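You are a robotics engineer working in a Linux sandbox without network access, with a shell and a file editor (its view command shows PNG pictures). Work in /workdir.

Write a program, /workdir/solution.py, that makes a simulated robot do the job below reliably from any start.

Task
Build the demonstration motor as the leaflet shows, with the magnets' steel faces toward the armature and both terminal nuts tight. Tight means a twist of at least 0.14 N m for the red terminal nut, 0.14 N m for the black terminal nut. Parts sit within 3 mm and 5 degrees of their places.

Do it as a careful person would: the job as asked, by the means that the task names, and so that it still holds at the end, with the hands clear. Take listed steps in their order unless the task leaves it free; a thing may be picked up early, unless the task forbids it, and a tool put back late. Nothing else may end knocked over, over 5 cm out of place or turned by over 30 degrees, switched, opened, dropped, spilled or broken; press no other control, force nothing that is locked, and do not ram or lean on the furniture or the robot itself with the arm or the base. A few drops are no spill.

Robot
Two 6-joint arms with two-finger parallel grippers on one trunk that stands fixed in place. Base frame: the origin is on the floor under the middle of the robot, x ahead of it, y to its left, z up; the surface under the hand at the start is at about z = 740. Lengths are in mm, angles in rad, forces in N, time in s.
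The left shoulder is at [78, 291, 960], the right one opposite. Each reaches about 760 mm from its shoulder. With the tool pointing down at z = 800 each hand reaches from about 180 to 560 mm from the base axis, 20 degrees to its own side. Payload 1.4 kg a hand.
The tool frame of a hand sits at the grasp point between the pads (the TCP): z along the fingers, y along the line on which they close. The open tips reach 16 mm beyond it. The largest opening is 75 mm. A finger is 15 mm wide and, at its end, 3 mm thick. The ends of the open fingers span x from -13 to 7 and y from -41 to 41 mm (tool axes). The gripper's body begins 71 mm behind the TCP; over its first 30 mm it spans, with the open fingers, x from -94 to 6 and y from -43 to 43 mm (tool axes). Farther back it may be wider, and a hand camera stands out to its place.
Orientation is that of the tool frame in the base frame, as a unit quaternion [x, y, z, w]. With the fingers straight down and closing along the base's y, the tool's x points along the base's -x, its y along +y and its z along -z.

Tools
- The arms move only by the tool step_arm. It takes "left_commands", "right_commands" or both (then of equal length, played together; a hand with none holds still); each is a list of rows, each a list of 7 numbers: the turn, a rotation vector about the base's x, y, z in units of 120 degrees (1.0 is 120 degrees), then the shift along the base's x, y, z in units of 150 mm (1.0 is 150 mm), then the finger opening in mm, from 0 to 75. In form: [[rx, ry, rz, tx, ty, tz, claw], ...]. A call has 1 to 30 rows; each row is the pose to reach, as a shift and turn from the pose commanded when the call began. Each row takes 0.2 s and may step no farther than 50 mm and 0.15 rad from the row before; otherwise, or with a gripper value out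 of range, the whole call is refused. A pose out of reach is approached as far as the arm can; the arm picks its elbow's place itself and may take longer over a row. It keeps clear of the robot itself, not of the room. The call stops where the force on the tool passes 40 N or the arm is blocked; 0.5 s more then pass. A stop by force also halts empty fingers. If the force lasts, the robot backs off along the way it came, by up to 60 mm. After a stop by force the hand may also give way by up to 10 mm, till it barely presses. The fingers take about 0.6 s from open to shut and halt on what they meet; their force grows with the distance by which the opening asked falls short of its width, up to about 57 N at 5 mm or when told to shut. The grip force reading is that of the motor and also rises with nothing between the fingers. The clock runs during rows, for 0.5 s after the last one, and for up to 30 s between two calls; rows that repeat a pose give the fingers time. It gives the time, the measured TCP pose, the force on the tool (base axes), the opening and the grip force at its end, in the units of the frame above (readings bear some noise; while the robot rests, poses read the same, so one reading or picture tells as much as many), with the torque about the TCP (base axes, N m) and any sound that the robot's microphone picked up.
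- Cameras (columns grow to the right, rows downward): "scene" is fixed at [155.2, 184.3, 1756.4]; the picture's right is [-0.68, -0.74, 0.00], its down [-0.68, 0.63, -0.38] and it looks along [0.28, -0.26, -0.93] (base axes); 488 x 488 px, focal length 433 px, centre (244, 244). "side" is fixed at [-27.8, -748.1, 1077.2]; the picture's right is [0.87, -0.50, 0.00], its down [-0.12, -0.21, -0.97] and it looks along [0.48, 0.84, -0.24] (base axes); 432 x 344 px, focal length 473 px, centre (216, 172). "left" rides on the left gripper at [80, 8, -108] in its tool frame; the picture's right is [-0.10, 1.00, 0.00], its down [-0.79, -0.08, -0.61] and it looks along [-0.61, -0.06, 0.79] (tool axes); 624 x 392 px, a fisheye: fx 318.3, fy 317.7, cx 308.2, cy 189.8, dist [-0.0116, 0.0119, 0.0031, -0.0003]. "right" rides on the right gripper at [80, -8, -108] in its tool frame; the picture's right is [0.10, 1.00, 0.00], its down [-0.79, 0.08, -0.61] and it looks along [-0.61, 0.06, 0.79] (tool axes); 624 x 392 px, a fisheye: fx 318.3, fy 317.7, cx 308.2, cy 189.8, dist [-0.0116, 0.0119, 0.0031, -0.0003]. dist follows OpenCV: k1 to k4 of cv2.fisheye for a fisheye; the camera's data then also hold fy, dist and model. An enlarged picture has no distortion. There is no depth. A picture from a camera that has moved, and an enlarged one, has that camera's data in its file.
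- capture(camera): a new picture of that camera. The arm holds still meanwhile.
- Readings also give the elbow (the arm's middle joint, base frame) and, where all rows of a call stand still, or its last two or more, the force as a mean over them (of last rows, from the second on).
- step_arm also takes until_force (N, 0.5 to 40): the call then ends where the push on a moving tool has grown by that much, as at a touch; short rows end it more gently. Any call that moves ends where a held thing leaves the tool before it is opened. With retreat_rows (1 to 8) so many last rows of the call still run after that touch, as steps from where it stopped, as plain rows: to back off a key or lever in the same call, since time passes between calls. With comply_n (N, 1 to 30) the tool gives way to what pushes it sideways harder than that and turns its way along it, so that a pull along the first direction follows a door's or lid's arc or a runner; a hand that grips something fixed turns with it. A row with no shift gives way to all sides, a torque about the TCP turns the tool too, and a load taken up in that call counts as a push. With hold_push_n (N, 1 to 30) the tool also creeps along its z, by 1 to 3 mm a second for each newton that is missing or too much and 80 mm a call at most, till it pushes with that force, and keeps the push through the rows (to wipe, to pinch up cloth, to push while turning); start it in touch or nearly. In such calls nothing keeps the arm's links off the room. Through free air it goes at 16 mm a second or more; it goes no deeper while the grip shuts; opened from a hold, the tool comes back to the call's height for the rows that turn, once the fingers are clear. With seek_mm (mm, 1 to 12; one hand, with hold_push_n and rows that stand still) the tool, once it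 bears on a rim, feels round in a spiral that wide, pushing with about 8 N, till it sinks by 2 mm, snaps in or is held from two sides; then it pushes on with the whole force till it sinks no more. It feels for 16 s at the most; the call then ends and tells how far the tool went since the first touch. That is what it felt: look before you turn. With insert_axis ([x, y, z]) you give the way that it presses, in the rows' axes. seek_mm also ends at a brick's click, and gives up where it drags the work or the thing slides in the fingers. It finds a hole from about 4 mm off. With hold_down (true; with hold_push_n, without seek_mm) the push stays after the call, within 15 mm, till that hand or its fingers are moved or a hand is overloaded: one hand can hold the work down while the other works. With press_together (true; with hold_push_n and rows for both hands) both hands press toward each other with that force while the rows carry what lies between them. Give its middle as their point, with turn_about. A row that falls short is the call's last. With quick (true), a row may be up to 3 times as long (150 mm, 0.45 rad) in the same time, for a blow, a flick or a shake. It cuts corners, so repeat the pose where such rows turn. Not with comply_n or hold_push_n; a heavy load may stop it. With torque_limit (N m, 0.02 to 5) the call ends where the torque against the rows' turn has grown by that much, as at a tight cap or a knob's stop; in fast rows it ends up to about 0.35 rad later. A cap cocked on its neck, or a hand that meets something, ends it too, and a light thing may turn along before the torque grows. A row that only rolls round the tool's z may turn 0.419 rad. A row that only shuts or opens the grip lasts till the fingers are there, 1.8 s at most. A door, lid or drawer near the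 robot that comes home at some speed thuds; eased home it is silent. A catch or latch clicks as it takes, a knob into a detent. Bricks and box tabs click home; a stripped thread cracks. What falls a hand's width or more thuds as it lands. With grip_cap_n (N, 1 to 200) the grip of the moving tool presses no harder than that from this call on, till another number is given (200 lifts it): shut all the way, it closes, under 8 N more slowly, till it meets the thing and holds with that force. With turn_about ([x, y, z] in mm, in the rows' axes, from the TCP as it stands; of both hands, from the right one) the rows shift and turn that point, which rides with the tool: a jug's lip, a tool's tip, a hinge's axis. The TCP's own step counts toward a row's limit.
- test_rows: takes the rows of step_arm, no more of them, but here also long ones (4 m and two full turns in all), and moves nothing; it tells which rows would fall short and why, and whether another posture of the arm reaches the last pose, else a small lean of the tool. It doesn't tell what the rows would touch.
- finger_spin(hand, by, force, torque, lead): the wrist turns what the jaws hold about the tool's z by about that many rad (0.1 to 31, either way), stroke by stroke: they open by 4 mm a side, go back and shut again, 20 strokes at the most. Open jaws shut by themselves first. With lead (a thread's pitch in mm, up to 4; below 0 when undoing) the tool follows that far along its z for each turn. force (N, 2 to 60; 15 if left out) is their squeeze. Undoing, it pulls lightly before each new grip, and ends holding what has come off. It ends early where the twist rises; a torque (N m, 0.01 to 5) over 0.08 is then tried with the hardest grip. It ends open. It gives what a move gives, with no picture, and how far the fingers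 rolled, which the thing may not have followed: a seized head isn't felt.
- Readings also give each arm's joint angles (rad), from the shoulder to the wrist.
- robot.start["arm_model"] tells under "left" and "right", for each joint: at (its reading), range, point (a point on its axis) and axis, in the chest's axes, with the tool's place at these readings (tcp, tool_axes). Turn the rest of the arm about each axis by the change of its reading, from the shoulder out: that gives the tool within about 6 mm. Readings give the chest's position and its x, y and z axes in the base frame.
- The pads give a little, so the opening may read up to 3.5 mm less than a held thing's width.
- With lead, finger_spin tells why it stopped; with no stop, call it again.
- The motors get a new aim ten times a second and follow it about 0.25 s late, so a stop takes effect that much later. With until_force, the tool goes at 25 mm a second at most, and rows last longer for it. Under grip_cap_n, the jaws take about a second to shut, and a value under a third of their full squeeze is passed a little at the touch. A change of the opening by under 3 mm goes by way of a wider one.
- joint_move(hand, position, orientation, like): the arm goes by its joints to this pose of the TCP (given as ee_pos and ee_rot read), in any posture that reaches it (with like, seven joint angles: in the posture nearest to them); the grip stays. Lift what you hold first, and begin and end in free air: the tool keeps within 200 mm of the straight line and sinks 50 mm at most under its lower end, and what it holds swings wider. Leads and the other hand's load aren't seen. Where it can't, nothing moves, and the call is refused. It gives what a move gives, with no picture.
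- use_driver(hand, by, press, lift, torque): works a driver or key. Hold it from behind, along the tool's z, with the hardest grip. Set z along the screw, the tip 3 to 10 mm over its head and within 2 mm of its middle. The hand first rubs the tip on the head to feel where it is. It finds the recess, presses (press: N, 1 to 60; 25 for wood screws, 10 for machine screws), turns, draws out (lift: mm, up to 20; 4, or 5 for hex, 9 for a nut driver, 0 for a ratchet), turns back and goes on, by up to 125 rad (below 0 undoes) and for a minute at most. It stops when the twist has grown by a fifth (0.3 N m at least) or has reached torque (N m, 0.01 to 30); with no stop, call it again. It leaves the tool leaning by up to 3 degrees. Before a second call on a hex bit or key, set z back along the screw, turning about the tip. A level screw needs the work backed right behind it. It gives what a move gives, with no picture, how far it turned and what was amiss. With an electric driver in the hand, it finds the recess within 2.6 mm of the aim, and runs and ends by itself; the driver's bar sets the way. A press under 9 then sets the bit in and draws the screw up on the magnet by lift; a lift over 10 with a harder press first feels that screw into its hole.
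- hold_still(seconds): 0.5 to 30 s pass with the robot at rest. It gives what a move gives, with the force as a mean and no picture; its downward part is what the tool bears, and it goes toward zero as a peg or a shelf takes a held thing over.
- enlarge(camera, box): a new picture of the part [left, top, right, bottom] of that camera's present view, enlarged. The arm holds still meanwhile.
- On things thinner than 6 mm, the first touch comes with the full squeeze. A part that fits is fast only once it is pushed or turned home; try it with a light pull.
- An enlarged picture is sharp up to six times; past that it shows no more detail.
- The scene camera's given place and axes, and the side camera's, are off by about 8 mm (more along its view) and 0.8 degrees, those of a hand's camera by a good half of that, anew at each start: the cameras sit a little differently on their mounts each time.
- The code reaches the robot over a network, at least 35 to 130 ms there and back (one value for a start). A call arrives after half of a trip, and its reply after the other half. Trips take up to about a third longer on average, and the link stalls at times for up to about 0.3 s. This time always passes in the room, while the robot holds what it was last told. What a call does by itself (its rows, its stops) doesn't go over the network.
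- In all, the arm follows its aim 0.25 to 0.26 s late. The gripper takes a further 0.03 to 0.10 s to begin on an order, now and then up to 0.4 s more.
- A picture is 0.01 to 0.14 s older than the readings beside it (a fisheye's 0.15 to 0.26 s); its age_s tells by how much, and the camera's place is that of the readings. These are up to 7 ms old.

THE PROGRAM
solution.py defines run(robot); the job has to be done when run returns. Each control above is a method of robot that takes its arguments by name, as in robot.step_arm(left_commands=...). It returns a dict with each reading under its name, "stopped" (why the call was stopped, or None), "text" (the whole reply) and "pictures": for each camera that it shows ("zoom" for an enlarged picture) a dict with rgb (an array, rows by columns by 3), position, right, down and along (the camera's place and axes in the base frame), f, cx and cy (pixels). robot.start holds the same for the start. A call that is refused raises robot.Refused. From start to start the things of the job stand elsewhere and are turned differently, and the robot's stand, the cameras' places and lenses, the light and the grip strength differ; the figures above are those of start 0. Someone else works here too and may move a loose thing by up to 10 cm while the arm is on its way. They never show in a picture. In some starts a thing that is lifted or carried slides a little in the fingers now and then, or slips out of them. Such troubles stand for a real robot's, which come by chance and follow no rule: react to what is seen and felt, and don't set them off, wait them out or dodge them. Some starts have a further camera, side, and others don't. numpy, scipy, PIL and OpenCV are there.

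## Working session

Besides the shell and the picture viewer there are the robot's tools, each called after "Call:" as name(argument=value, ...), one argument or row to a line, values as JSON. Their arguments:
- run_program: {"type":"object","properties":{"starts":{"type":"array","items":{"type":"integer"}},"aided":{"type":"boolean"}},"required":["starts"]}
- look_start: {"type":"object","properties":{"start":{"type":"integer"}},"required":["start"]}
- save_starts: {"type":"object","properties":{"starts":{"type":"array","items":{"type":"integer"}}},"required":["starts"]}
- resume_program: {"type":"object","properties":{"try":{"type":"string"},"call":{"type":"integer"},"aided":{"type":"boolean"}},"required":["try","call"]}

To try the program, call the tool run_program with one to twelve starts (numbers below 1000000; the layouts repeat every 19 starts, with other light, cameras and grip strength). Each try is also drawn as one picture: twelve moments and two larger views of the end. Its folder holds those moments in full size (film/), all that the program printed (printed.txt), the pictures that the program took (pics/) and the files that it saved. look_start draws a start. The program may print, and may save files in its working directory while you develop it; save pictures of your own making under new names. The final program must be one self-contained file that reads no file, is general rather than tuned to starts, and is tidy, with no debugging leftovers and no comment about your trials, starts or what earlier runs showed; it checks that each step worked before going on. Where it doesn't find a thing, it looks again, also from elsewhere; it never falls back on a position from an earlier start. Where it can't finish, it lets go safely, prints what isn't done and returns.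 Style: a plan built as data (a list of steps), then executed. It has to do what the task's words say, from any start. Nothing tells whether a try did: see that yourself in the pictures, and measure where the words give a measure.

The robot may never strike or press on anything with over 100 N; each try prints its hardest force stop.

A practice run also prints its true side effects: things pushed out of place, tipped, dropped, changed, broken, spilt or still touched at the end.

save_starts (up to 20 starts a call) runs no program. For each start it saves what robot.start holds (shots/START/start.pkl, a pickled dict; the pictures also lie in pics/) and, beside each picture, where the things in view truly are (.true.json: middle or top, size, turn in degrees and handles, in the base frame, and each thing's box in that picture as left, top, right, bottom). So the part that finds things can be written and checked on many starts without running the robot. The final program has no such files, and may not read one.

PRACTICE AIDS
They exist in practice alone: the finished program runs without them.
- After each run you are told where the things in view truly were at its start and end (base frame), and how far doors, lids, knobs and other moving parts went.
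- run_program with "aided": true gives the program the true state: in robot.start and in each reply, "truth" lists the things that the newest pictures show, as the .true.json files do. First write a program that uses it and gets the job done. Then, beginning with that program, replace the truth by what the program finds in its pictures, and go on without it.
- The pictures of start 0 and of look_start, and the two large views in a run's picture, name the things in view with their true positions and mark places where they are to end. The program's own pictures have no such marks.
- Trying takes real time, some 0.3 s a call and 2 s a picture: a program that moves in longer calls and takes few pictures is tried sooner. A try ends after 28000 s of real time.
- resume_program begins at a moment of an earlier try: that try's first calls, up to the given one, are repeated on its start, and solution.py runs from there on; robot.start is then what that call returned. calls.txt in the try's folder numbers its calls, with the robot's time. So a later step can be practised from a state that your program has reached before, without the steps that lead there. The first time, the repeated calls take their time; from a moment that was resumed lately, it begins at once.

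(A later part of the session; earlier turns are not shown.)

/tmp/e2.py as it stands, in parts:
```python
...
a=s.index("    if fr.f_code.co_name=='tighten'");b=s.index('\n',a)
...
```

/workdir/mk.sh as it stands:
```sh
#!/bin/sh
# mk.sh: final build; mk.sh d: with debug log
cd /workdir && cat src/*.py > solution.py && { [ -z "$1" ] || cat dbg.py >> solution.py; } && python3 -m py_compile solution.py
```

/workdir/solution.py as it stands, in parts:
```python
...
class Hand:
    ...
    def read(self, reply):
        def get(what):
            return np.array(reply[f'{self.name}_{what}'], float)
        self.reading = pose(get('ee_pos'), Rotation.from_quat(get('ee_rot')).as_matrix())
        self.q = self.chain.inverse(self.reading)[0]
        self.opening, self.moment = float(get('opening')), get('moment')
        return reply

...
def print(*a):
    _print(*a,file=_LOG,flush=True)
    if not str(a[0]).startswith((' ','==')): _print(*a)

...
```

View /workdir/pics/m.png

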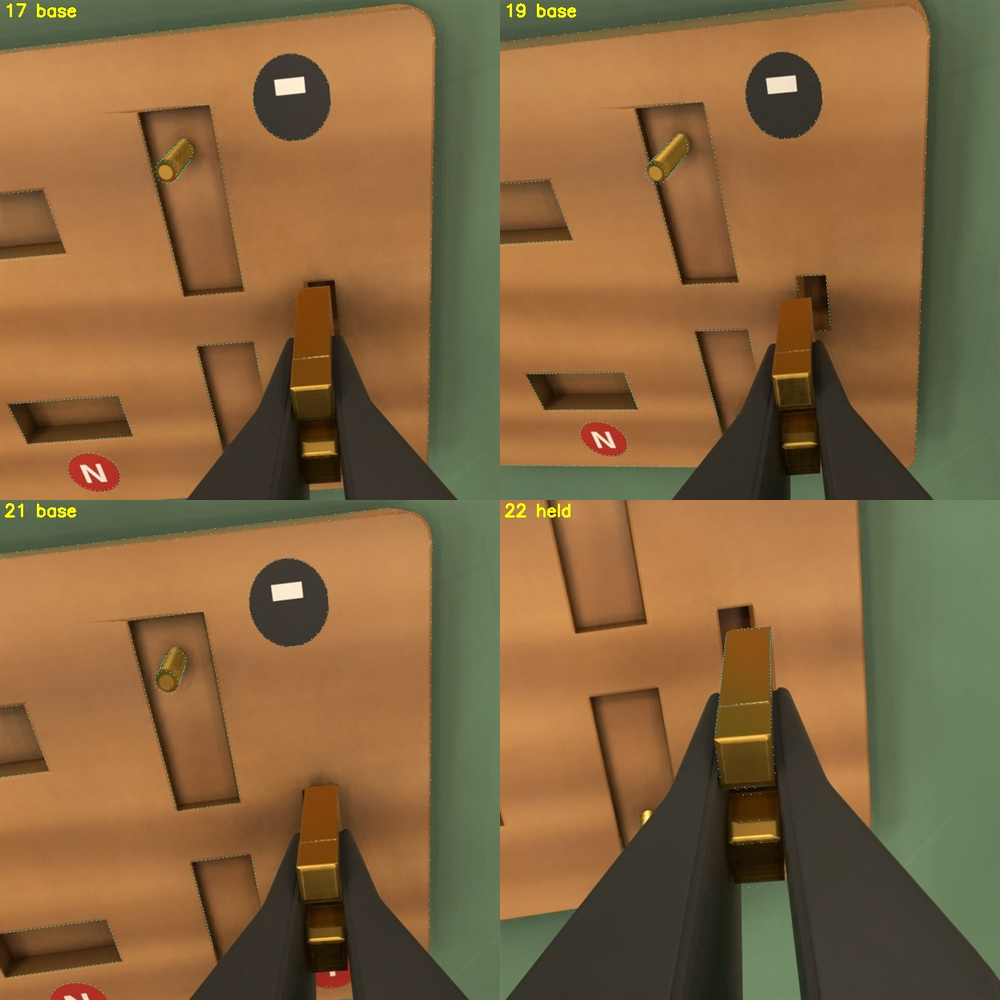

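```bash
cd /workdir && cat src/b_shape.py src/d_calib.py
```

```text
# ----------------------------------------------------------------------------
# Shapes: unions of convex solids, with the edges that a camera can see on them
# ----------------------------------------------------------------------------

CREASE, CONTOUR, DRAWN = range(3)
ALONG_X = np.array([[0.0, 0, 1], [1, 0, 0], [0, 1, 0]])


def ring(radius, count=32, x=0.0, y=0.0):
    a = np.arange(count) * 2 * np.pi / count
    return np.c_[x + radius * np.cos(a), y + radius * np.sin(a)]


def oblong(x0, x1, y0, y1):
    return np.array([[x0, y0], [x1, y0], [x1, y1], [x0, y1]], float)


def rounded(half_x, half_y, radius):
    a = np.linspace(0, np.pi / 2, 5)
    return np.vstack([np.c_[sx * (half_x - radius) + radius * np.cos(a + k * np.pi / 2),
                            sy * (half_y - radius) + radius * np.sin(a + k * np.pi / 2)]
                      for k, (sx, sy) in enumerate(((1, 1), (-1, 1), (-1, -1), (1, -1)))])


class Shape:
    """slop is how far, in mm, the true edges may be from the model's."""

    def __init__(self, slop=0.22):
        self.slop = slop
        self.solids, self.faces, self.lines, self.marks = [], [], [], []

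    def solid(self, low, high, paint, edges='all'):
        """A convex solid between two outlines with matching corners; edges: 'all', 'contour' or 'none'."""
        n = len(low)
        middle = (low.mean(0) + high.mean(0)) / 2
        polygons = [np.array([low[i], low[(i + 1) % n], high[(i + 1) % n], high[i]]) for i in range(n)]
        polygons += [low, high]
        normals = []
        for polygon in polygons:
            normal = unit(np.cross(polygon, np.roll(polygon, -1, 0)).sum(0))
            normals.append(normal * np.sign(normal @ (polygon.mean(0) - middle)))
            self.faces.append((polygon, normals[-1], paint))
        corners = np.vstack([low, high])
        normals = np.array(normals)
        self.solids.append((normals, (corners @ normals.T).max(0), corners, paint))
        for i in range(n if edges != 'none' else 0):
            j = (i + 1) % n
            smooth = edges == 'contour' or normals[i] @ normals[j] > 0.88
            self.lines.append((low[j], high[j], normals[i], normals[j], CONTOUR if smooth else CREASE))
            if edges == 'all':
                self.lines += [(low[i], low[j], normals[i], normals[n], CREASE),
                               (high[i], high[j], normals[i], normals[n + 1], CREASE)]
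        return self

    def prism(self, outline, z0, z1, paint, axes=np.eye(3), top=None, edges='all'):
        top = outline if top is None else top
        return self.solid(np.c_[outline, np.full(len(outline), z0)] @ axes.T,
                          np.c_[top, np.full(len(top), z1)] @ axes.T, paint, edges)

    def box(self, x0, x1, y0, y1, z0, z1, paint, edges='all'):
        return self.prism(oblong(x0, x1, y0, y1), z0, z1, paint, edges=edges)

    def mark(self, outline, z, paint=None, facing=1.0):
        """An outline drawn on a level face: a label, or the rim of a hole."""
        points = np.c_[outline, np.full(len(outline), z)]
        self.lines += [(a, b, UP * facing, UP * facing, DRAWN) for a, b in zip(points, np.roll(points, -1, 0))]
        if paint:
            self.marks.append((points, UP * facing, paint))
        return self

    def seam(self, outline, z):
        """A level line on upright faces, which it follows anticlockwise."""
        points = np.c_[outline, np.full(len(outline), z)]
        self.lines += [(a, b, *[unit(np.cross(b - a, UP))] * 2, DRAWN) for a, b in zip(points, points[1:])]
        return self

    def paint_at(self, points):
        """For each point the index of the paint of the solid it lies in, or -1."""
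        found = np.full(points.shape[:-1], -1)
        paints = [solid[3] for solid in self.solids]
        for normals, offsets, _, paint in self.solids:
            found[(points @ normals.T < offsets).all(-1)] = paints.index(paint)
        return found

    def finish(self):
        """Strews points along the edges, thinly on long ones, but for those hidden in or flush with a neighbour."""
        rows = []
        for a, b, n1, n2, kind in self.lines:
            length = np.linalg.norm(b - a)
            count = max(1, int(length / (3.6 if length > 100 and kind == CREASE else 1.2)))
            for s in (np.arange(count) + 0.5) / count:
                if count < 4 or 0.9 < s * length < length - 0.9:
                    rows.append(np.r_[a + s * (b - a), (b - a) / length, n1, n2, kind])
        rows = np.array(rows).reshape(-1, 13)
        p, t, n1, n2, kind = rows[:, :3], rows[:, 3:6], rows[:, 6:9], rows[:, 9:12], rows[:, 12]
        angles = (np.arange(8) + 0.5) * np.pi / 4
        around = n1[:, None] * np.cos(angles)[:, None] + np.cross(t, n1)[:, None] * np.sin(angles)[:, None]
        paints = self.paint_at(p[:, None] + 0.1 * around)
        filled = (paints >= 0).sum(1)
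        one_paint = ((paints < 0) | (paints == paints.max(1, keepdims=True))).all(1)
        flush = (filled == 4) & one_paint & ((n1 * n2).sum(1) < 0.3)
        keep = (kind == DRAWN) | ((filled < 7) & ~flush)
        self.p, self.t, self.n1, self.n2, self.smooth = (v[keep] for v in (p, t, n1, n2, kind == CONTOUR))
        self.corners = np.vstack([solid[2] for solid in self.solids])
        self.middle = (self.corners.min(0) + self.corners.max(0)) / 2
        self.radius = np.linalg.norm(self.corners - self.middle, axis=1).max()
        self.skin = self.strew_skin()
        return self

    def strew_skin(self, count=260):
        """For each paint: points on the open surface, their normals, and the area that each stands for."""
        rng, skin = np.random.default_rng(0), {}
        faces = self.faces + self.marks
        for paint in sorted({face[2] for face in faces}):
            pieces = [(P[0], P[i], P[i + 1], n) for P, n, own in faces if own == paint for i in range(1, len(P) - 1)]
            a, b, c, n = (np.array(v) for v in zip(*pieces))
            area = np.cumsum(np.linalg.norm(np.cross(b - a, c - a), axis=1) / 2)
            k = np.searchsorted(area, (np.arange(count) + 0.5) / count * area[-1])
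            s, t = np.sort(rng.random((count, 2)), axis=1).T[..., None]
            points = s * a[k] + (t - s) * b[k] + (1 - t) * c[k]
            bare = self.paint_at(points + 0.1 * n[k]) < 0
            for P, _, own in self.marks:
                if own != paint:
                    bare &= ((points < P.min(0) - 0.01) | (points > P.max(0) + 0.01)).any(1)
            skin[paint] = points[bare], n[k][bare], area[-1] / count
        return skin

    def hides(self, eye, points, grow=0.0):
        """Which of the points this shape hides from the eye (both in the shape's own axes)."""
        hidden = np.zeros(len(points), bool)
        rays = points - eye
        for normals, offsets, _, _ in self.solids:
            room = offsets + grow - normals @ eye
            rate = rays @ normals.T
            reach = room / np.where(np.abs(rate) < 1e-9, 1e-9, rate)
            enter = np.where(rate <= -1e-9, reach, 0).max(1)
            leave = np.where(rate > -1e-9, reach, 1).min(1)
            hidden |= enter < np.minimum(leave, 1)
        return hidden

    def distance(self, points):
        """A lower bound of the distance from the points to the shape."""
        return np.min([(points @ normals.T - offsets).max(-1) for normals, offsets, _, _ in self.solids], 0)


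# ----------------------------------------------------------------------------
# Pictures, and fitting a shape's edges to them
# ----------------------------------------------------------------------------

# How each paint can look: middles and widths in log red / green, log blue / green and log brightness,
# all counted from the table's green. Tops, sides and glare differ, and bare metal mirrors its surroundings.
GREEN = np.array([-0.18, -0.29, 0.0])
PAINTS = {
    'table': [(0, 0, -0.1, .035, .035, .35)],
    'paper': [(.27, .1, .35, .08, .1, .3)],
    'wood': [(.52, -.16, 0, .06, .06, .3), (.44, -.22, -.55, .08, .08, .3)],
    'hole': [(.52, -.15, -.7, .12, .18, .35), (.6, .05, -1.8, .6, .15, .5)],
    'red': [(1.1, .05, -.7, .22, .09, .4), (.65, .12, .15, .2, .06, .3), (.8, -.05, -.9, .2, .05, .35),
            (1.3, -.22, -1.25, .13, .08, .3)],
    'blue': [(-.1, .65, -.6, .15, .2, .4), (.15, .45, .2, .08, .12, .35)],
    'black': [(.25, .15, -.7, .05, .05, .3), (.03, -.02, -1.25, .08, .08, .3), (.3, 0, -1.3, .12, .12, .4)],
    'dark': [(.24, .17, -.55, .06, .06, .35), (.05, 0, -1.1, .08, .08, .3)],
    'brown': [(.64, .03, -.7, .09, .05, .3), (.52, -.08, -1.25, .16, .07, .3), (.85, 0, -.9, .1, .1, .3)],
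    'copper': [(.61, -.45, 0, .08, .12, .35), (.82, -.5, -.8, .15, .25, .4), (.3, -.4, -.65, .1, .18, .25)],
    'brass': [(.43, -.5, .3, .06, .15, .35), (.4, -.55, -.65, .13, .25, .35), (.3, -.15, -.9, .06, .12, .25),
              (.68, -1.1, -.6, .1, .2, .3)],
    'steel': [(.03, 0, -.4, .06, .05, .17), (.24, .17, .1, .06, .06, .5), (.48, -.15, -.45, .1, .1, .3)],
    'iron': [(.21, .17, -.35, .06, .05, .35), (.24, .19, -1.5, .06, .05, .3)],
}


def white_balance(rgb):
    """The gains that take out a camera's colour cast, from a wide view in which the table is the greenest thing."""
    colours = cv2.blur(np.asarray(rgb, np.float32), (5, 5))[::4, ::4].reshape(-1, 3) + 8
    tints = np.log(colours / colours[:, 1:2])
    table = np.median(tints[tints.sum(1) <= np.percentile(tints.sum(1), 30)], 0)
    return np.exp(np.float32([GREEN[0], 0, GREEN[1]]) - table)


class Picture:
    """An enlarged (undistorted) picture; self.T is where its camera is thought to be."""

    def __init__(self, data, gains=1.0):
        self.rgb = np.asarray(data['rgb'], np.float32) * gains
        self.f, self.centre = data['f'], np.array([data['cx'], data['cy']]) - 0.5
        axes = np.array([data['right'], data['down'], data['along']], float).T
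        self.told = pose(data['position'], Rotation.from_matrix(axes).as_matrix())
        self.T = self.told
        self.size = np.array(self.rgb.shape[1::-1])
        self.soft = cv2.GaussianBlur(self.rgb, (0, 0), 0.7)
        self.tints, self.likeness = None, {}

    def balanced(self):
        """The picture's tints, with the camera's cast and exposure taken out by the table and the wood."""
        r, g, b = np.moveaxis(np.log(self.soft + 8), -1, 0)
        tints = np.stack([r - g, b - g, g], -1) - GREEN.astype(np.float32)
        some = tints[::4, ::4].reshape(-1, 3)
        misses = np.vstack([some - PAINTS[paint][0][:3] for paint in ('table', 'wood')])
        misses = misses[np.abs(misses[:, :2]).max(1) < 0.11]
        cast = np.percentile(misses, (50, 50, 60), axis=0).diagonal() if len(misses) > 50 else (0, 0, g.mean())
        return tints - np.float32(cast)

    def like(self, paint):
        """For each pixel, from 0 to 1, how much it looks like this paint."""
        if self.tints is None:
            self.tints = self.balanced()
        if paint not in self.likeness:
            far = np.min([cv2.transform(((self.tints - look[:3]) / look[3:]) ** 2, np.ones((1, 3)))
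                          for look in np.float32(PAINTS[paint])], 0)
            self.likeness[paint] = 1 / (1 + (far / 7) ** 3)
        return self.likeness[paint]

    def at(self, image, uv):
        i, j = (np.clip(uv[..., k] + 0.5, 0, self.size[k] - 1).astype(int) for k in (0, 1))
        return image[j, i]

    def project(self, points):
        return points[..., :2] / np.maximum(points[..., 2:], 1.0) * self.f + self.centre

    def pixel(self, points):
        return self.project(apply(inv(self.T), points))

    def shows(self, uv, margin=0):
        return ((uv >= margin) & (uv <= self.size - 1 - margin)).all(-1)

    def on_level(self, uv, z):
        rays = np.c_[(np.atleast_2d(uv) - self.centre) / self.f, np.ones(len(np.atleast_2d(uv)))] @ self.T[:3, :3].T
        return self.T[:3, 3] + rays * ((z - self.T[2, 3]) / np.minimum(rays[:, 2], -1e-3))[:, None]


def seen_edges(picture, shape, T, others=(), most=260):
    """The shape's edge points in view at pose T: indices, pixels, normals, and how a nudge moves them."""
    C = inv(picture.T) @ T
    eye = inv(C)[:3, 3]
    sight = unit(eye - shape.p)
    f1, f2 = (sight * shape.n1).sum(1), (sight * shape.n2).sum(1)
    keep = np.where(shape.smooth, f1 * f2 <= 0, np.maximum(f1, f2) > 0.03)
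    ahead = apply(C, shape.p)
    keep &= (ahead[:, 2] > 20) & picture.shows(picture.project(ahead), 4)
    keep &= np.abs((sight * shape.t).sum(1)) < 0.97
    index = np.flatnonzero(keep)
    index = index[~shape.hides(eye, shape.p[index] + 0.05 * sight[index], -0.04)]
    for other, place, grow in others:
        relative = inv(place) @ T
        index = index[~other.hides(apply(relative, eye), apply(relative, shape.p[index] + 0.3 * sight[index]), grow)]
    if len(index) > most:
        index = index[np.linspace(0, len(index) - 1, most).astype(int)]
    P = ahead[index]
    uv = picture.project(P)
    along = unit(picture.project(apply(C, shape.p[index] + 0.1 * shape.t[index])) - uv)
    normal = np.c_[-along[:, 1], along[:, 0]]
    slope = np.c_[normal, -(normal * P[:, :2]).sum(1) / P[:, 2]] * (picture.f / P[:, 2:]) @ C[:3, :3]
    return index, uv, normal, np.c_[slope, np.cross(shape.p[index], slope)]


def edge_strength(picture, uv, normal, reach, blur):
    """How strong an edge is met along each normal, at whole pixels from -reach to reach."""
    steps = np.arange(-reach - 1, reach + 2)
    along = np.c_[normal[:, 1], -normal[:, 0]]
    profile = 0
    for side in (-2.0, -1.0, 0.0, 1.0, 2.0):
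        at = (uv + side * along)[:, None] + steps[:, None] * normal[:, None]
        profile = profile + cv2.remap(picture.soft, at.astype(np.float32), None, cv2.INTER_LINEAR,
                                      borderMode=cv2.BORDER_REPLICATE) / 5
    if blur:
        profile = ndimage.gaussian_filter1d(profile, blur, axis=1, mode='nearest')
    change = np.linalg.norm(profile[:, 2:] - profile[:, :-2], axis=2) * (1 + blur / 2)
    level = ndimage.uniform_filter1d(np.linalg.norm(profile, axis=2), 9, axis=1)[:, 1:-1]
    return change, change / (level + 45)


def edge_peaks(picture, uv, normal, reach, blur):
    """The three best edges along each normal: their offsets in pixels, and their worth from 0 to 1."""
    change, strength = edge_strength(picture, uv, normal, reach, blur)
    left, mid, right = change[:, :-2], change[:, 1:-1], change[:, 2:]
    worth = strength[:, 1:-1] ** 2 / (strength[:, 1:-1] ** 2 + 0.07 ** 2)
    worth = np.where((mid >= left) & (mid > right), worth, 0)
    offset = np.arange(1 - reach, reach) + 0.5 * (left - right) / np.minimum(left - 2 * mid + right, -1e-6)
    best = np.argsort(-np.where(worth > 0, strength[:, 1:-1], 0), axis=1)[:, :3 if reach < 9 else 6]
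    return np.take_along_axis(offset, best, 1), np.take_along_axis(worth, best, 1)


class Fit:
    """A fitted pose T, its covariance, what the pictures alone tell, and the share of edges met."""

    def __init__(self, T, cov, info=None, share=0.0, count=0):
        self.T, self.cov, self.share, self.count, self.worth = T, cov, share, count, 0.0
        self.info = np.zeros((6, 6)) if info is None else info


def spread(shift, twist_deg):
    """A covariance from standard deviations (one or three each) in mm and degrees."""
    return np.diag(np.r_[np.broadcast_to(shift, 3), np.radians(np.broadcast_to(twist_deg, 3))] ** 2)


def carried(cov, T):
    """A covariance of nudges in one frame, as nudges in the frame that has pose T in it."""
    M = adjoint(inv(T))
    return M @ cov @ M.T


def adjoint(T):
    rot = T[:3, :3]
    return np.block([[rot, np.cross(T[:3, 3], rot.T).T], [np.zeros((3, 3)), rot]])


def blur_of(picture, shape, T):
    """How many pixels an edge may be off although the pose is right."""
    return max(1.0, shape.slop * picture.f / np.linalg.norm(apply(T, shape.middle) - picture.T[:3, 3]))


def search_edges(picture, shape, T, cov, others, rng):
    """The nudge, of those that the covariance allows, which lays most edges on edges in the picture."""
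    _, uv, normal, slope = seen_edges(picture, shape, T, others, 170)
    if len(uv) < 12:
        return np.zeros(6)
    root = np.linalg.cholesky(cov + 1e-12 * np.eye(6))
    gain = slope @ root
    width = np.sqrt((gain ** 2).sum(1).mean())
    reach = int(np.clip(3.5 * width, 5, 70))
    offset, worth = edge_peaks(picture, uv, normal, reach, 0.8)
    cells = np.arange(-reach, reach + 1)
    rows = np.arange(len(uv))

    def score(z, sigma):
        table = (worth[:, :, None] * np.exp(-0.5 * ((cells - offset[:, :, None]) / sigma) ** 2)).max(1)
        moved = np.clip(np.rint(z @ gain.T), -reach, reach).astype(int) + reach
        return table[rows, moved].mean(1) - 0.004 * (z ** 2).sum(1)

    def pull(z, sigma):
        miss = offset - (z @ gain.T)[:, :, None]
        weight = worth * np.exp(-0.5 * (miss / sigma) ** 2)
        best = weight.argmax(2)[..., None]
        miss, weight = np.take_along_axis(miss, best, 2)[..., 0], np.take_along_axis(weight, best, 2)[..., 0]
        weight = weight / (sigma ** 2 * 0.008 * len(uv))
        stiff = (gain.T * weight[:, None, :]) @ gain + np.eye(6)
        return z + np.linalg.solve(stiff, ((weight * miss) @ gain - z)[..., None])[..., 0]

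    z = np.vstack([np.zeros(6), rng.normal(size=(2500, 6)) * 1.25])
    blur = blur_of(picture, shape, T)
    sigma = max(1.5 * blur, 0.25 * width)
    z = z[np.argsort(-score(z, sigma))[:60]]
    while True:
        for _ in range(4):
            z = pull(z, sigma)
        if sigma <= blur:
            return root @ z[np.argmax(score(z, blur))]
        sigma = max(blur, sigma * 0.6)


def fit_edges(picture, shape, start, cov, others=(), centre=None):
    """Fits the pose of a shape that is expected at centre with that covariance, beginning at start."""
    centre = start if centre is None else centre
    rng = np.random.default_rng(0)
    T = start @ nudge(search_edges(picture, shape, start, cov, others, rng))
    T = T @ nudge(search_edges(picture, shape, T, cov * 0.15, others, rng))
    prior, blur = np.linalg.inv(cov + 1e-12 * np.eye(6)), blur_of(picture, shape, T)
    for sigma in blur * np.array([1.6, 1.0, 0.7]):
        _, uv, normal, slope = seen_edges(picture, shape, T, others, 420)
        if len(uv) < 12:
            return Fit(centre, cov)
        offset, worth = edge_peaks(picture, uv, normal, min(8, int(5 * blur)), 0)
        step, off_centre = np.zeros(6), gap(centre, T)
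        for _ in range(4):
            miss = offset - (slope @ step)[:, None]
            weight = worth / (1 + (miss / sigma) ** 2) ** 2
            best = weight.argmax(1)[:, None]
            miss, weight = np.take_along_axis(miss, best, 1)[:, 0], np.take_along_axis(weight, best, 1)[:, 0]
            scale = min(1.0, 60 / len(uv)) / (0.5 * blur ** 2) ** 2
            info = scale * (slope.T * weight) @ slope
            step = step + np.linalg.solve(info + prior, scale * (weight * miss) @ slope - prior @ (off_centre + step))
        T = T @ nudge(step)
    met = (worth * (np.abs(offset - (slope @ step)[:, None]) < 1.3 * blur)).max(1)
    return Fit(T, np.linalg.inv(info + prior), info, float(met.mean()), len(uv))


def paint_match(picture, shape, T, others=()):
    """From 0 to 1, how well the picture's colours are those of the shape at T; small patches count for more."""
    eye, total, weight = apply(inv(T), picture.T[:3, 3]), 0.0, 1e-9
    for paint, (points, normals, area) in shape.skin.items():
        sight = unit(eye - points)
        facing, uv = (sight * normals).sum(1), picture.pixel(apply(T, points))
        index = np.flatnonzero((facing > 0) & picture.shows(uv))
        for other, place, grow in [(shape, T, -0.04), *others]:
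            relative = inv(place) @ T
            index = index[~other.hides(apply(relative, eye), apply(relative, (points + 0.3 * sight)[index]), grow)]
        if len(index):
            share = (area * facing[index].sum()) ** 0.4
            total += share * np.average(picture.at(picture.like(paint), uv[index]), weights=facing[index])
            weight += share
    return total / weight


# ----------------------------------------------------------------------------
# Calibration: one least-squares estimate of both arms, the cameras and the things on the table
# ----------------------------------------------------------------------------

LINK_MASSES = (1.24, 0.85, 0.46, 0.35, 0.75)
FLEX = np.radians([0.0, 0.04, 0.02, 0.45, 0.7, 0.0])
PLAY = np.radians(0.13)


class Estimate:
    """Unknown poses and joint offsets with their priors, and the sightings that tie them together."""

    def __init__(self):
        self.value, self.prior, self.weight, self.sightings = [], [], [], []
        self.cov = np.zeros((0, 0))

    def add(self, value, cov):
        self.value.append(value)
        self.prior.append(value)
        self.weight.append(np.linalg.inv(cov))
        self.cov = np.pad(self.cov, (0, 6))
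        self.cov[-6:, -6:] = cov
        return len(self.value) - 1

    def relate(self, eye, thing):
        """The thing's pose as the eye should see it, and how that moves with the unknowns."""
        C, slopes, noise = eye(self)
        T, own = thing(self)
        back = adjoint(inv(T))
        J = np.zeros((6, len(self.cov)))
        for sign, parts in ((-1, slopes), (1, own)):
            for k, M in parts.items():
                J[:, 6 * k:6 * k + 6] += sign * back @ M
        return inv(C) @ T, J, back @ noise @ back.T

    def expect(self, eye, thing):
        Z, J, noise = self.relate(eye, thing)
        return Z, J @ self.cov @ J.T + noise

    def learn(self, eye, thing, Z, info):
        self.sightings.append((eye, thing, Z, info))
        for _ in range(5):
            A, b = np.zeros_like(self.cov), np.zeros(len(self.cov))
            for k, (value, prior, weight) in enumerate(zip(self.value, self.prior, self.weight)):
                A[6 * k:6 * k + 6, 6 * k:6 * k + 6] = weight
                b[6 * k:6 * k + 6] = weight @ (prior - value if value.ndim == 1 else gap(value, prior))
            for eye, thing, Z, info in self.sightings:
                expected, J, noise = self.relate(eye, thing)
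                W = np.linalg.solve(np.eye(6) + info @ noise, info)
                miss = gap(expected, Z)
                if Z is not self.sightings[-1][2]:
                    W = W / (1 + miss @ W @ miss / 40)
                A += J.T @ W @ J
                b += J.T @ W @ miss
            self.cov = np.linalg.inv(A)
            step = (self.cov @ b).reshape(-1, 6)
            self.value = [v + s if v.ndim == 1 else v @ nudge(s) for v, s in zip(self.value, step)]
            if np.abs(step[:, 3:]).max() < 0.004:
                break

    def standing(self, T, cov):
        """A new unknown: the pose of a thing that stands still."""
        k = self.add(T, cov)
        return lambda est: (est.value[k], {k: adjoint(est.value[k])})

    def fixed_camera(self, told):
        k = self.add(told, spread((8, 8, 12), 0.9))
        return lambda est: (est.value[k], {k: adjoint(est.value[k])}, np.zeros((6, 6)))


class TrueArm:
    """Where an arm truly is for given motor angles."""

    def __init__(self, estimate, chain, mount):
        self.est, self.chain = estimate, chain
        self.root = estimate.add(pose(chain.foot), spread((4, 4, 2), (0.4, 0.5, 0.05)))
        self.offset = estimate.add(np.zeros(6), np.diag(np.radians([2.5, 1, 1, 2.5, 2, 2.5]) ** 2))
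        self.mount = estimate.add(mount, spread((4.5, 4.5, 6), 0.45))

    def flex(self, q):
        """How far the joints give under the weight of the links."""
        chain, frames = self.chain, self.chain.frames(q)
        p = chain.points
        centres = ((p[1] + p[2]) / 2, (p[2] + p[3]) / 2, p[4], p[5], p[5] + 50 * chain.home[:3, 2])
        weights = [(apply(frames[k + 2], c), 9.81e-3 * m) for k, (c, m) in enumerate(zip(centres, LINK_MASSES))]
        torque = np.zeros(6)
        for j in range(1, 5):
            axis, point = frames[j][:3, :3] @ chain.axes[j], apply(frames[j], p[j])
            torque[j] = -sum(w * np.cross(axis, c - point)[2] for c, w in weights[j - 1:])
        return FLEX * torque

    def stand(self):
        return self.est.value[self.root] @ pose(-self.chain.foot)

    def tool(self, q):
        return self.stand() @ self.chain.forward(q + self.flex(q) + self.est.value[self.offset])

    def angles(self, T):
        """The motor angles that bring the tool truly to T."""
        q = self.chain.inverse(inv(self.stand()) @ T)[0] - self.est.value[self.offset]
        return q - self.flex(q)

    def room(self, T):
        """For many true poses: rough motor angles, and their distance from the joints' limits."""
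        q, room = self.chain.inverse(inv(self.stand()) @ T)
        q = q - self.est.value[self.offset]
        limits = self.chain.range
        return q, np.minimum(room, np.minimum(q - limits[:, 0], limits[:, 1] - q).min(-1))

    def eye(self, q):
        """The hand's camera at these motor angles, for the estimate."""
        bent = q + self.flex(q)

        def camera(est):
            stand, frames = self.stand(), self.chain.frames(bent + est.value[self.offset])
            C = stand @ frames[-1] @ self.chain.home @ est.value[self.mount]
            joints = np.zeros((6, 6))
            for j in range(6):
                link = stand @ frames[j]
                axis = link[:3, :3] @ self.chain.axes[j]
                joints[:, j] = np.r_[np.cross(apply(link, self.chain.points[j]), axis), axis]
            own = adjoint(C)
            noise = own @ spread(0.4, 0.08) @ own.T + PLAY ** 2 * np.outer(joints[:, 0], joints[:, 0])
            return C, {self.root: adjoint(est.value[self.root]), self.offset: joints, self.mount: own}, noise
        return camera
```

```bash
cd /workdir && ./mk.sh && awk 'length>120{print FILENAME": "FNR": "length}' src/*.py; python3 - <<'E'
import ast,re,collections
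s=open('solution.py').read();t=ast.parse(s)
names=collections.Counter(re.findall(r'[A-Za-z_]\w*',s))
defs=[n.name for n in ast.walk(t) if isinstance(n,(ast.FunctionDef,ast.ClassDef))]
tops=[x.id for n in t.body if isinstance(n,ast.Assign) for tg in n.targets for x in ast.walk(tg) if isinstance(x,ast.Name)]
attrs=[n.attr for n in ast.walk(t) if isinstance(n,ast.Attribute) and isinstance(n.ctx,ast.Store)]
print('unused',[d for d in set(defs+tops+attrs) if names[d]<2])
for f in ast.walk(t):
    if isinstance(f,ast.FunctionDef):
        st={n.id for n in ast.walk(f) if isinstance(n,ast.Name) and isinstance(n.ctx,ast.Store)}|{a.arg for a in f.args.args}
        ld={n.id for n in ast.walk(f) if isinstance(n,ast.Name) and isinstance(n.ctx,ast.Load)}
        u=[x for x in st-ld if x not in('_','self')]
        if u: print(f.name,u)
E
```

```text
src/d_search.py: 99: 121
src/e_hand.py: 64: 122
src/e_hand.py: 167: 122
src/f_plan.py: 120: 122
src/f_plan.py: 131: 121
src/f_plan.py: 134: 124
src/g_bench.py: 27: 121
src/g_bench.py: 173: 124
src/h_work.py: 267: 122
src/h_work.py: 293: 122
src/h_work.py: 437: 126
unused ['run', 'MAGNETS']
```

```bash
cd /workdir && for x in d_search:99 e_hand:64 e_hand:167 f_plan:120 f_plan:131 f_plan:134 g_bench:27 g_bench:173 h_work:267 h_work:293 h_work:437; do sed -n "${x#*:}p" src/${x%:*}.py; done; grep -n MAGNETS src/*.py dbg.py *.py | grep -v "^solution" | cut -c1-100
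```

```text
        found.append(climbed(picture, allowed, kind, tries[cover(picture, allowed, kind.shape, tries).argmax()], 0, rng))
            rows.append([float(v) for v in (*last / np.radians(120), *(P[:3, 3] - self.aim[:3, 3]) / 150, min(claw, 75))])
        """Rows to the true pose T over whatever is in the way, if the arm can follow them and go on to the poses then."""
    """The best stroke of the shut fingertips to push a part into the open: hand, start and end; None if there is none."""
                strokes.append([pose(np.r_[start[:2] + s * way[:2], low + 19], tool_rot(yaw)) for s in range(0, 50, 12)])
    costs = costs + crowding_cost(relief, strokes, 0.0, 0.0).max(1) + crowding_cost(bench.relief(), strokes[:, 0], 0.0, 0.0)
        return [(BASE.shape, base)] + [(seat.kind.shape, base @ T) for seat, T in self.seated.items() if seat is not but]
            return judged(picture, shape, fit_edges(picture, shape, T, level_spread(T, 3.5, 1.2, 0.5, 3.0), others), others)
            cost = reach_cost(hand, places @ load.grip) + crowding_cost(relief, lifted(places @ load.grip, 2), load.width)
        hand.travel(lifted(tool, HOVER), bench.relief(), move.width + PLAY_TO_PINCH, then=[tool, move.target @ move.grip])
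                hand.follow([tool(upright, np.r_[xy, -seat.depth - 14]) for xy in (*ring(3, 8), *ring(3, 8), (0, 0), (0, 0))])
src/c_parts.py:213:MAGNETS = RED_MAGNET, BLUE_MAGNET = magnet_kind('red'), magnet_kind('blue')
dbg.py:94:_SH={id(k.shape):k.name for k in (BASE,ARMATURE,POST,HOLDER,*MAGNETS,*NUTS,PLATE)};_SH.upd
dbg.py:94:_SH={id(k.shape):k.name for k in (BASE,ARMATURE,POST,HOLDER,*MAGNETS,*NUTS,PLATE)};_SH.upd
ft.py:2:SH={k.name:k.shape for k in (BASE,ARMATURE,POST,HOLDER,*MAGNETS,*NUTS,PLATE)};SH.update({'ra
r7.py:2:K={k.name:k for k in (ARMATURE,POST,HOLDER,*MAGNETS,*NUTS)}
r9.py:2:K={k.name:k for k in (ARMATURE,POST,HOLDER,*MAGNETS,*NUTS)}
t19.py:8:NEW={k.name:seam(k.paint) for k in MAGNETS};K={k.name:k for k in MAGNETS}
t9.py:6:    far+=[(round(np.hypot(t['centre'][0]-78,abs(t['centre'][1])-291)),int(t['centre'][0]),in
```

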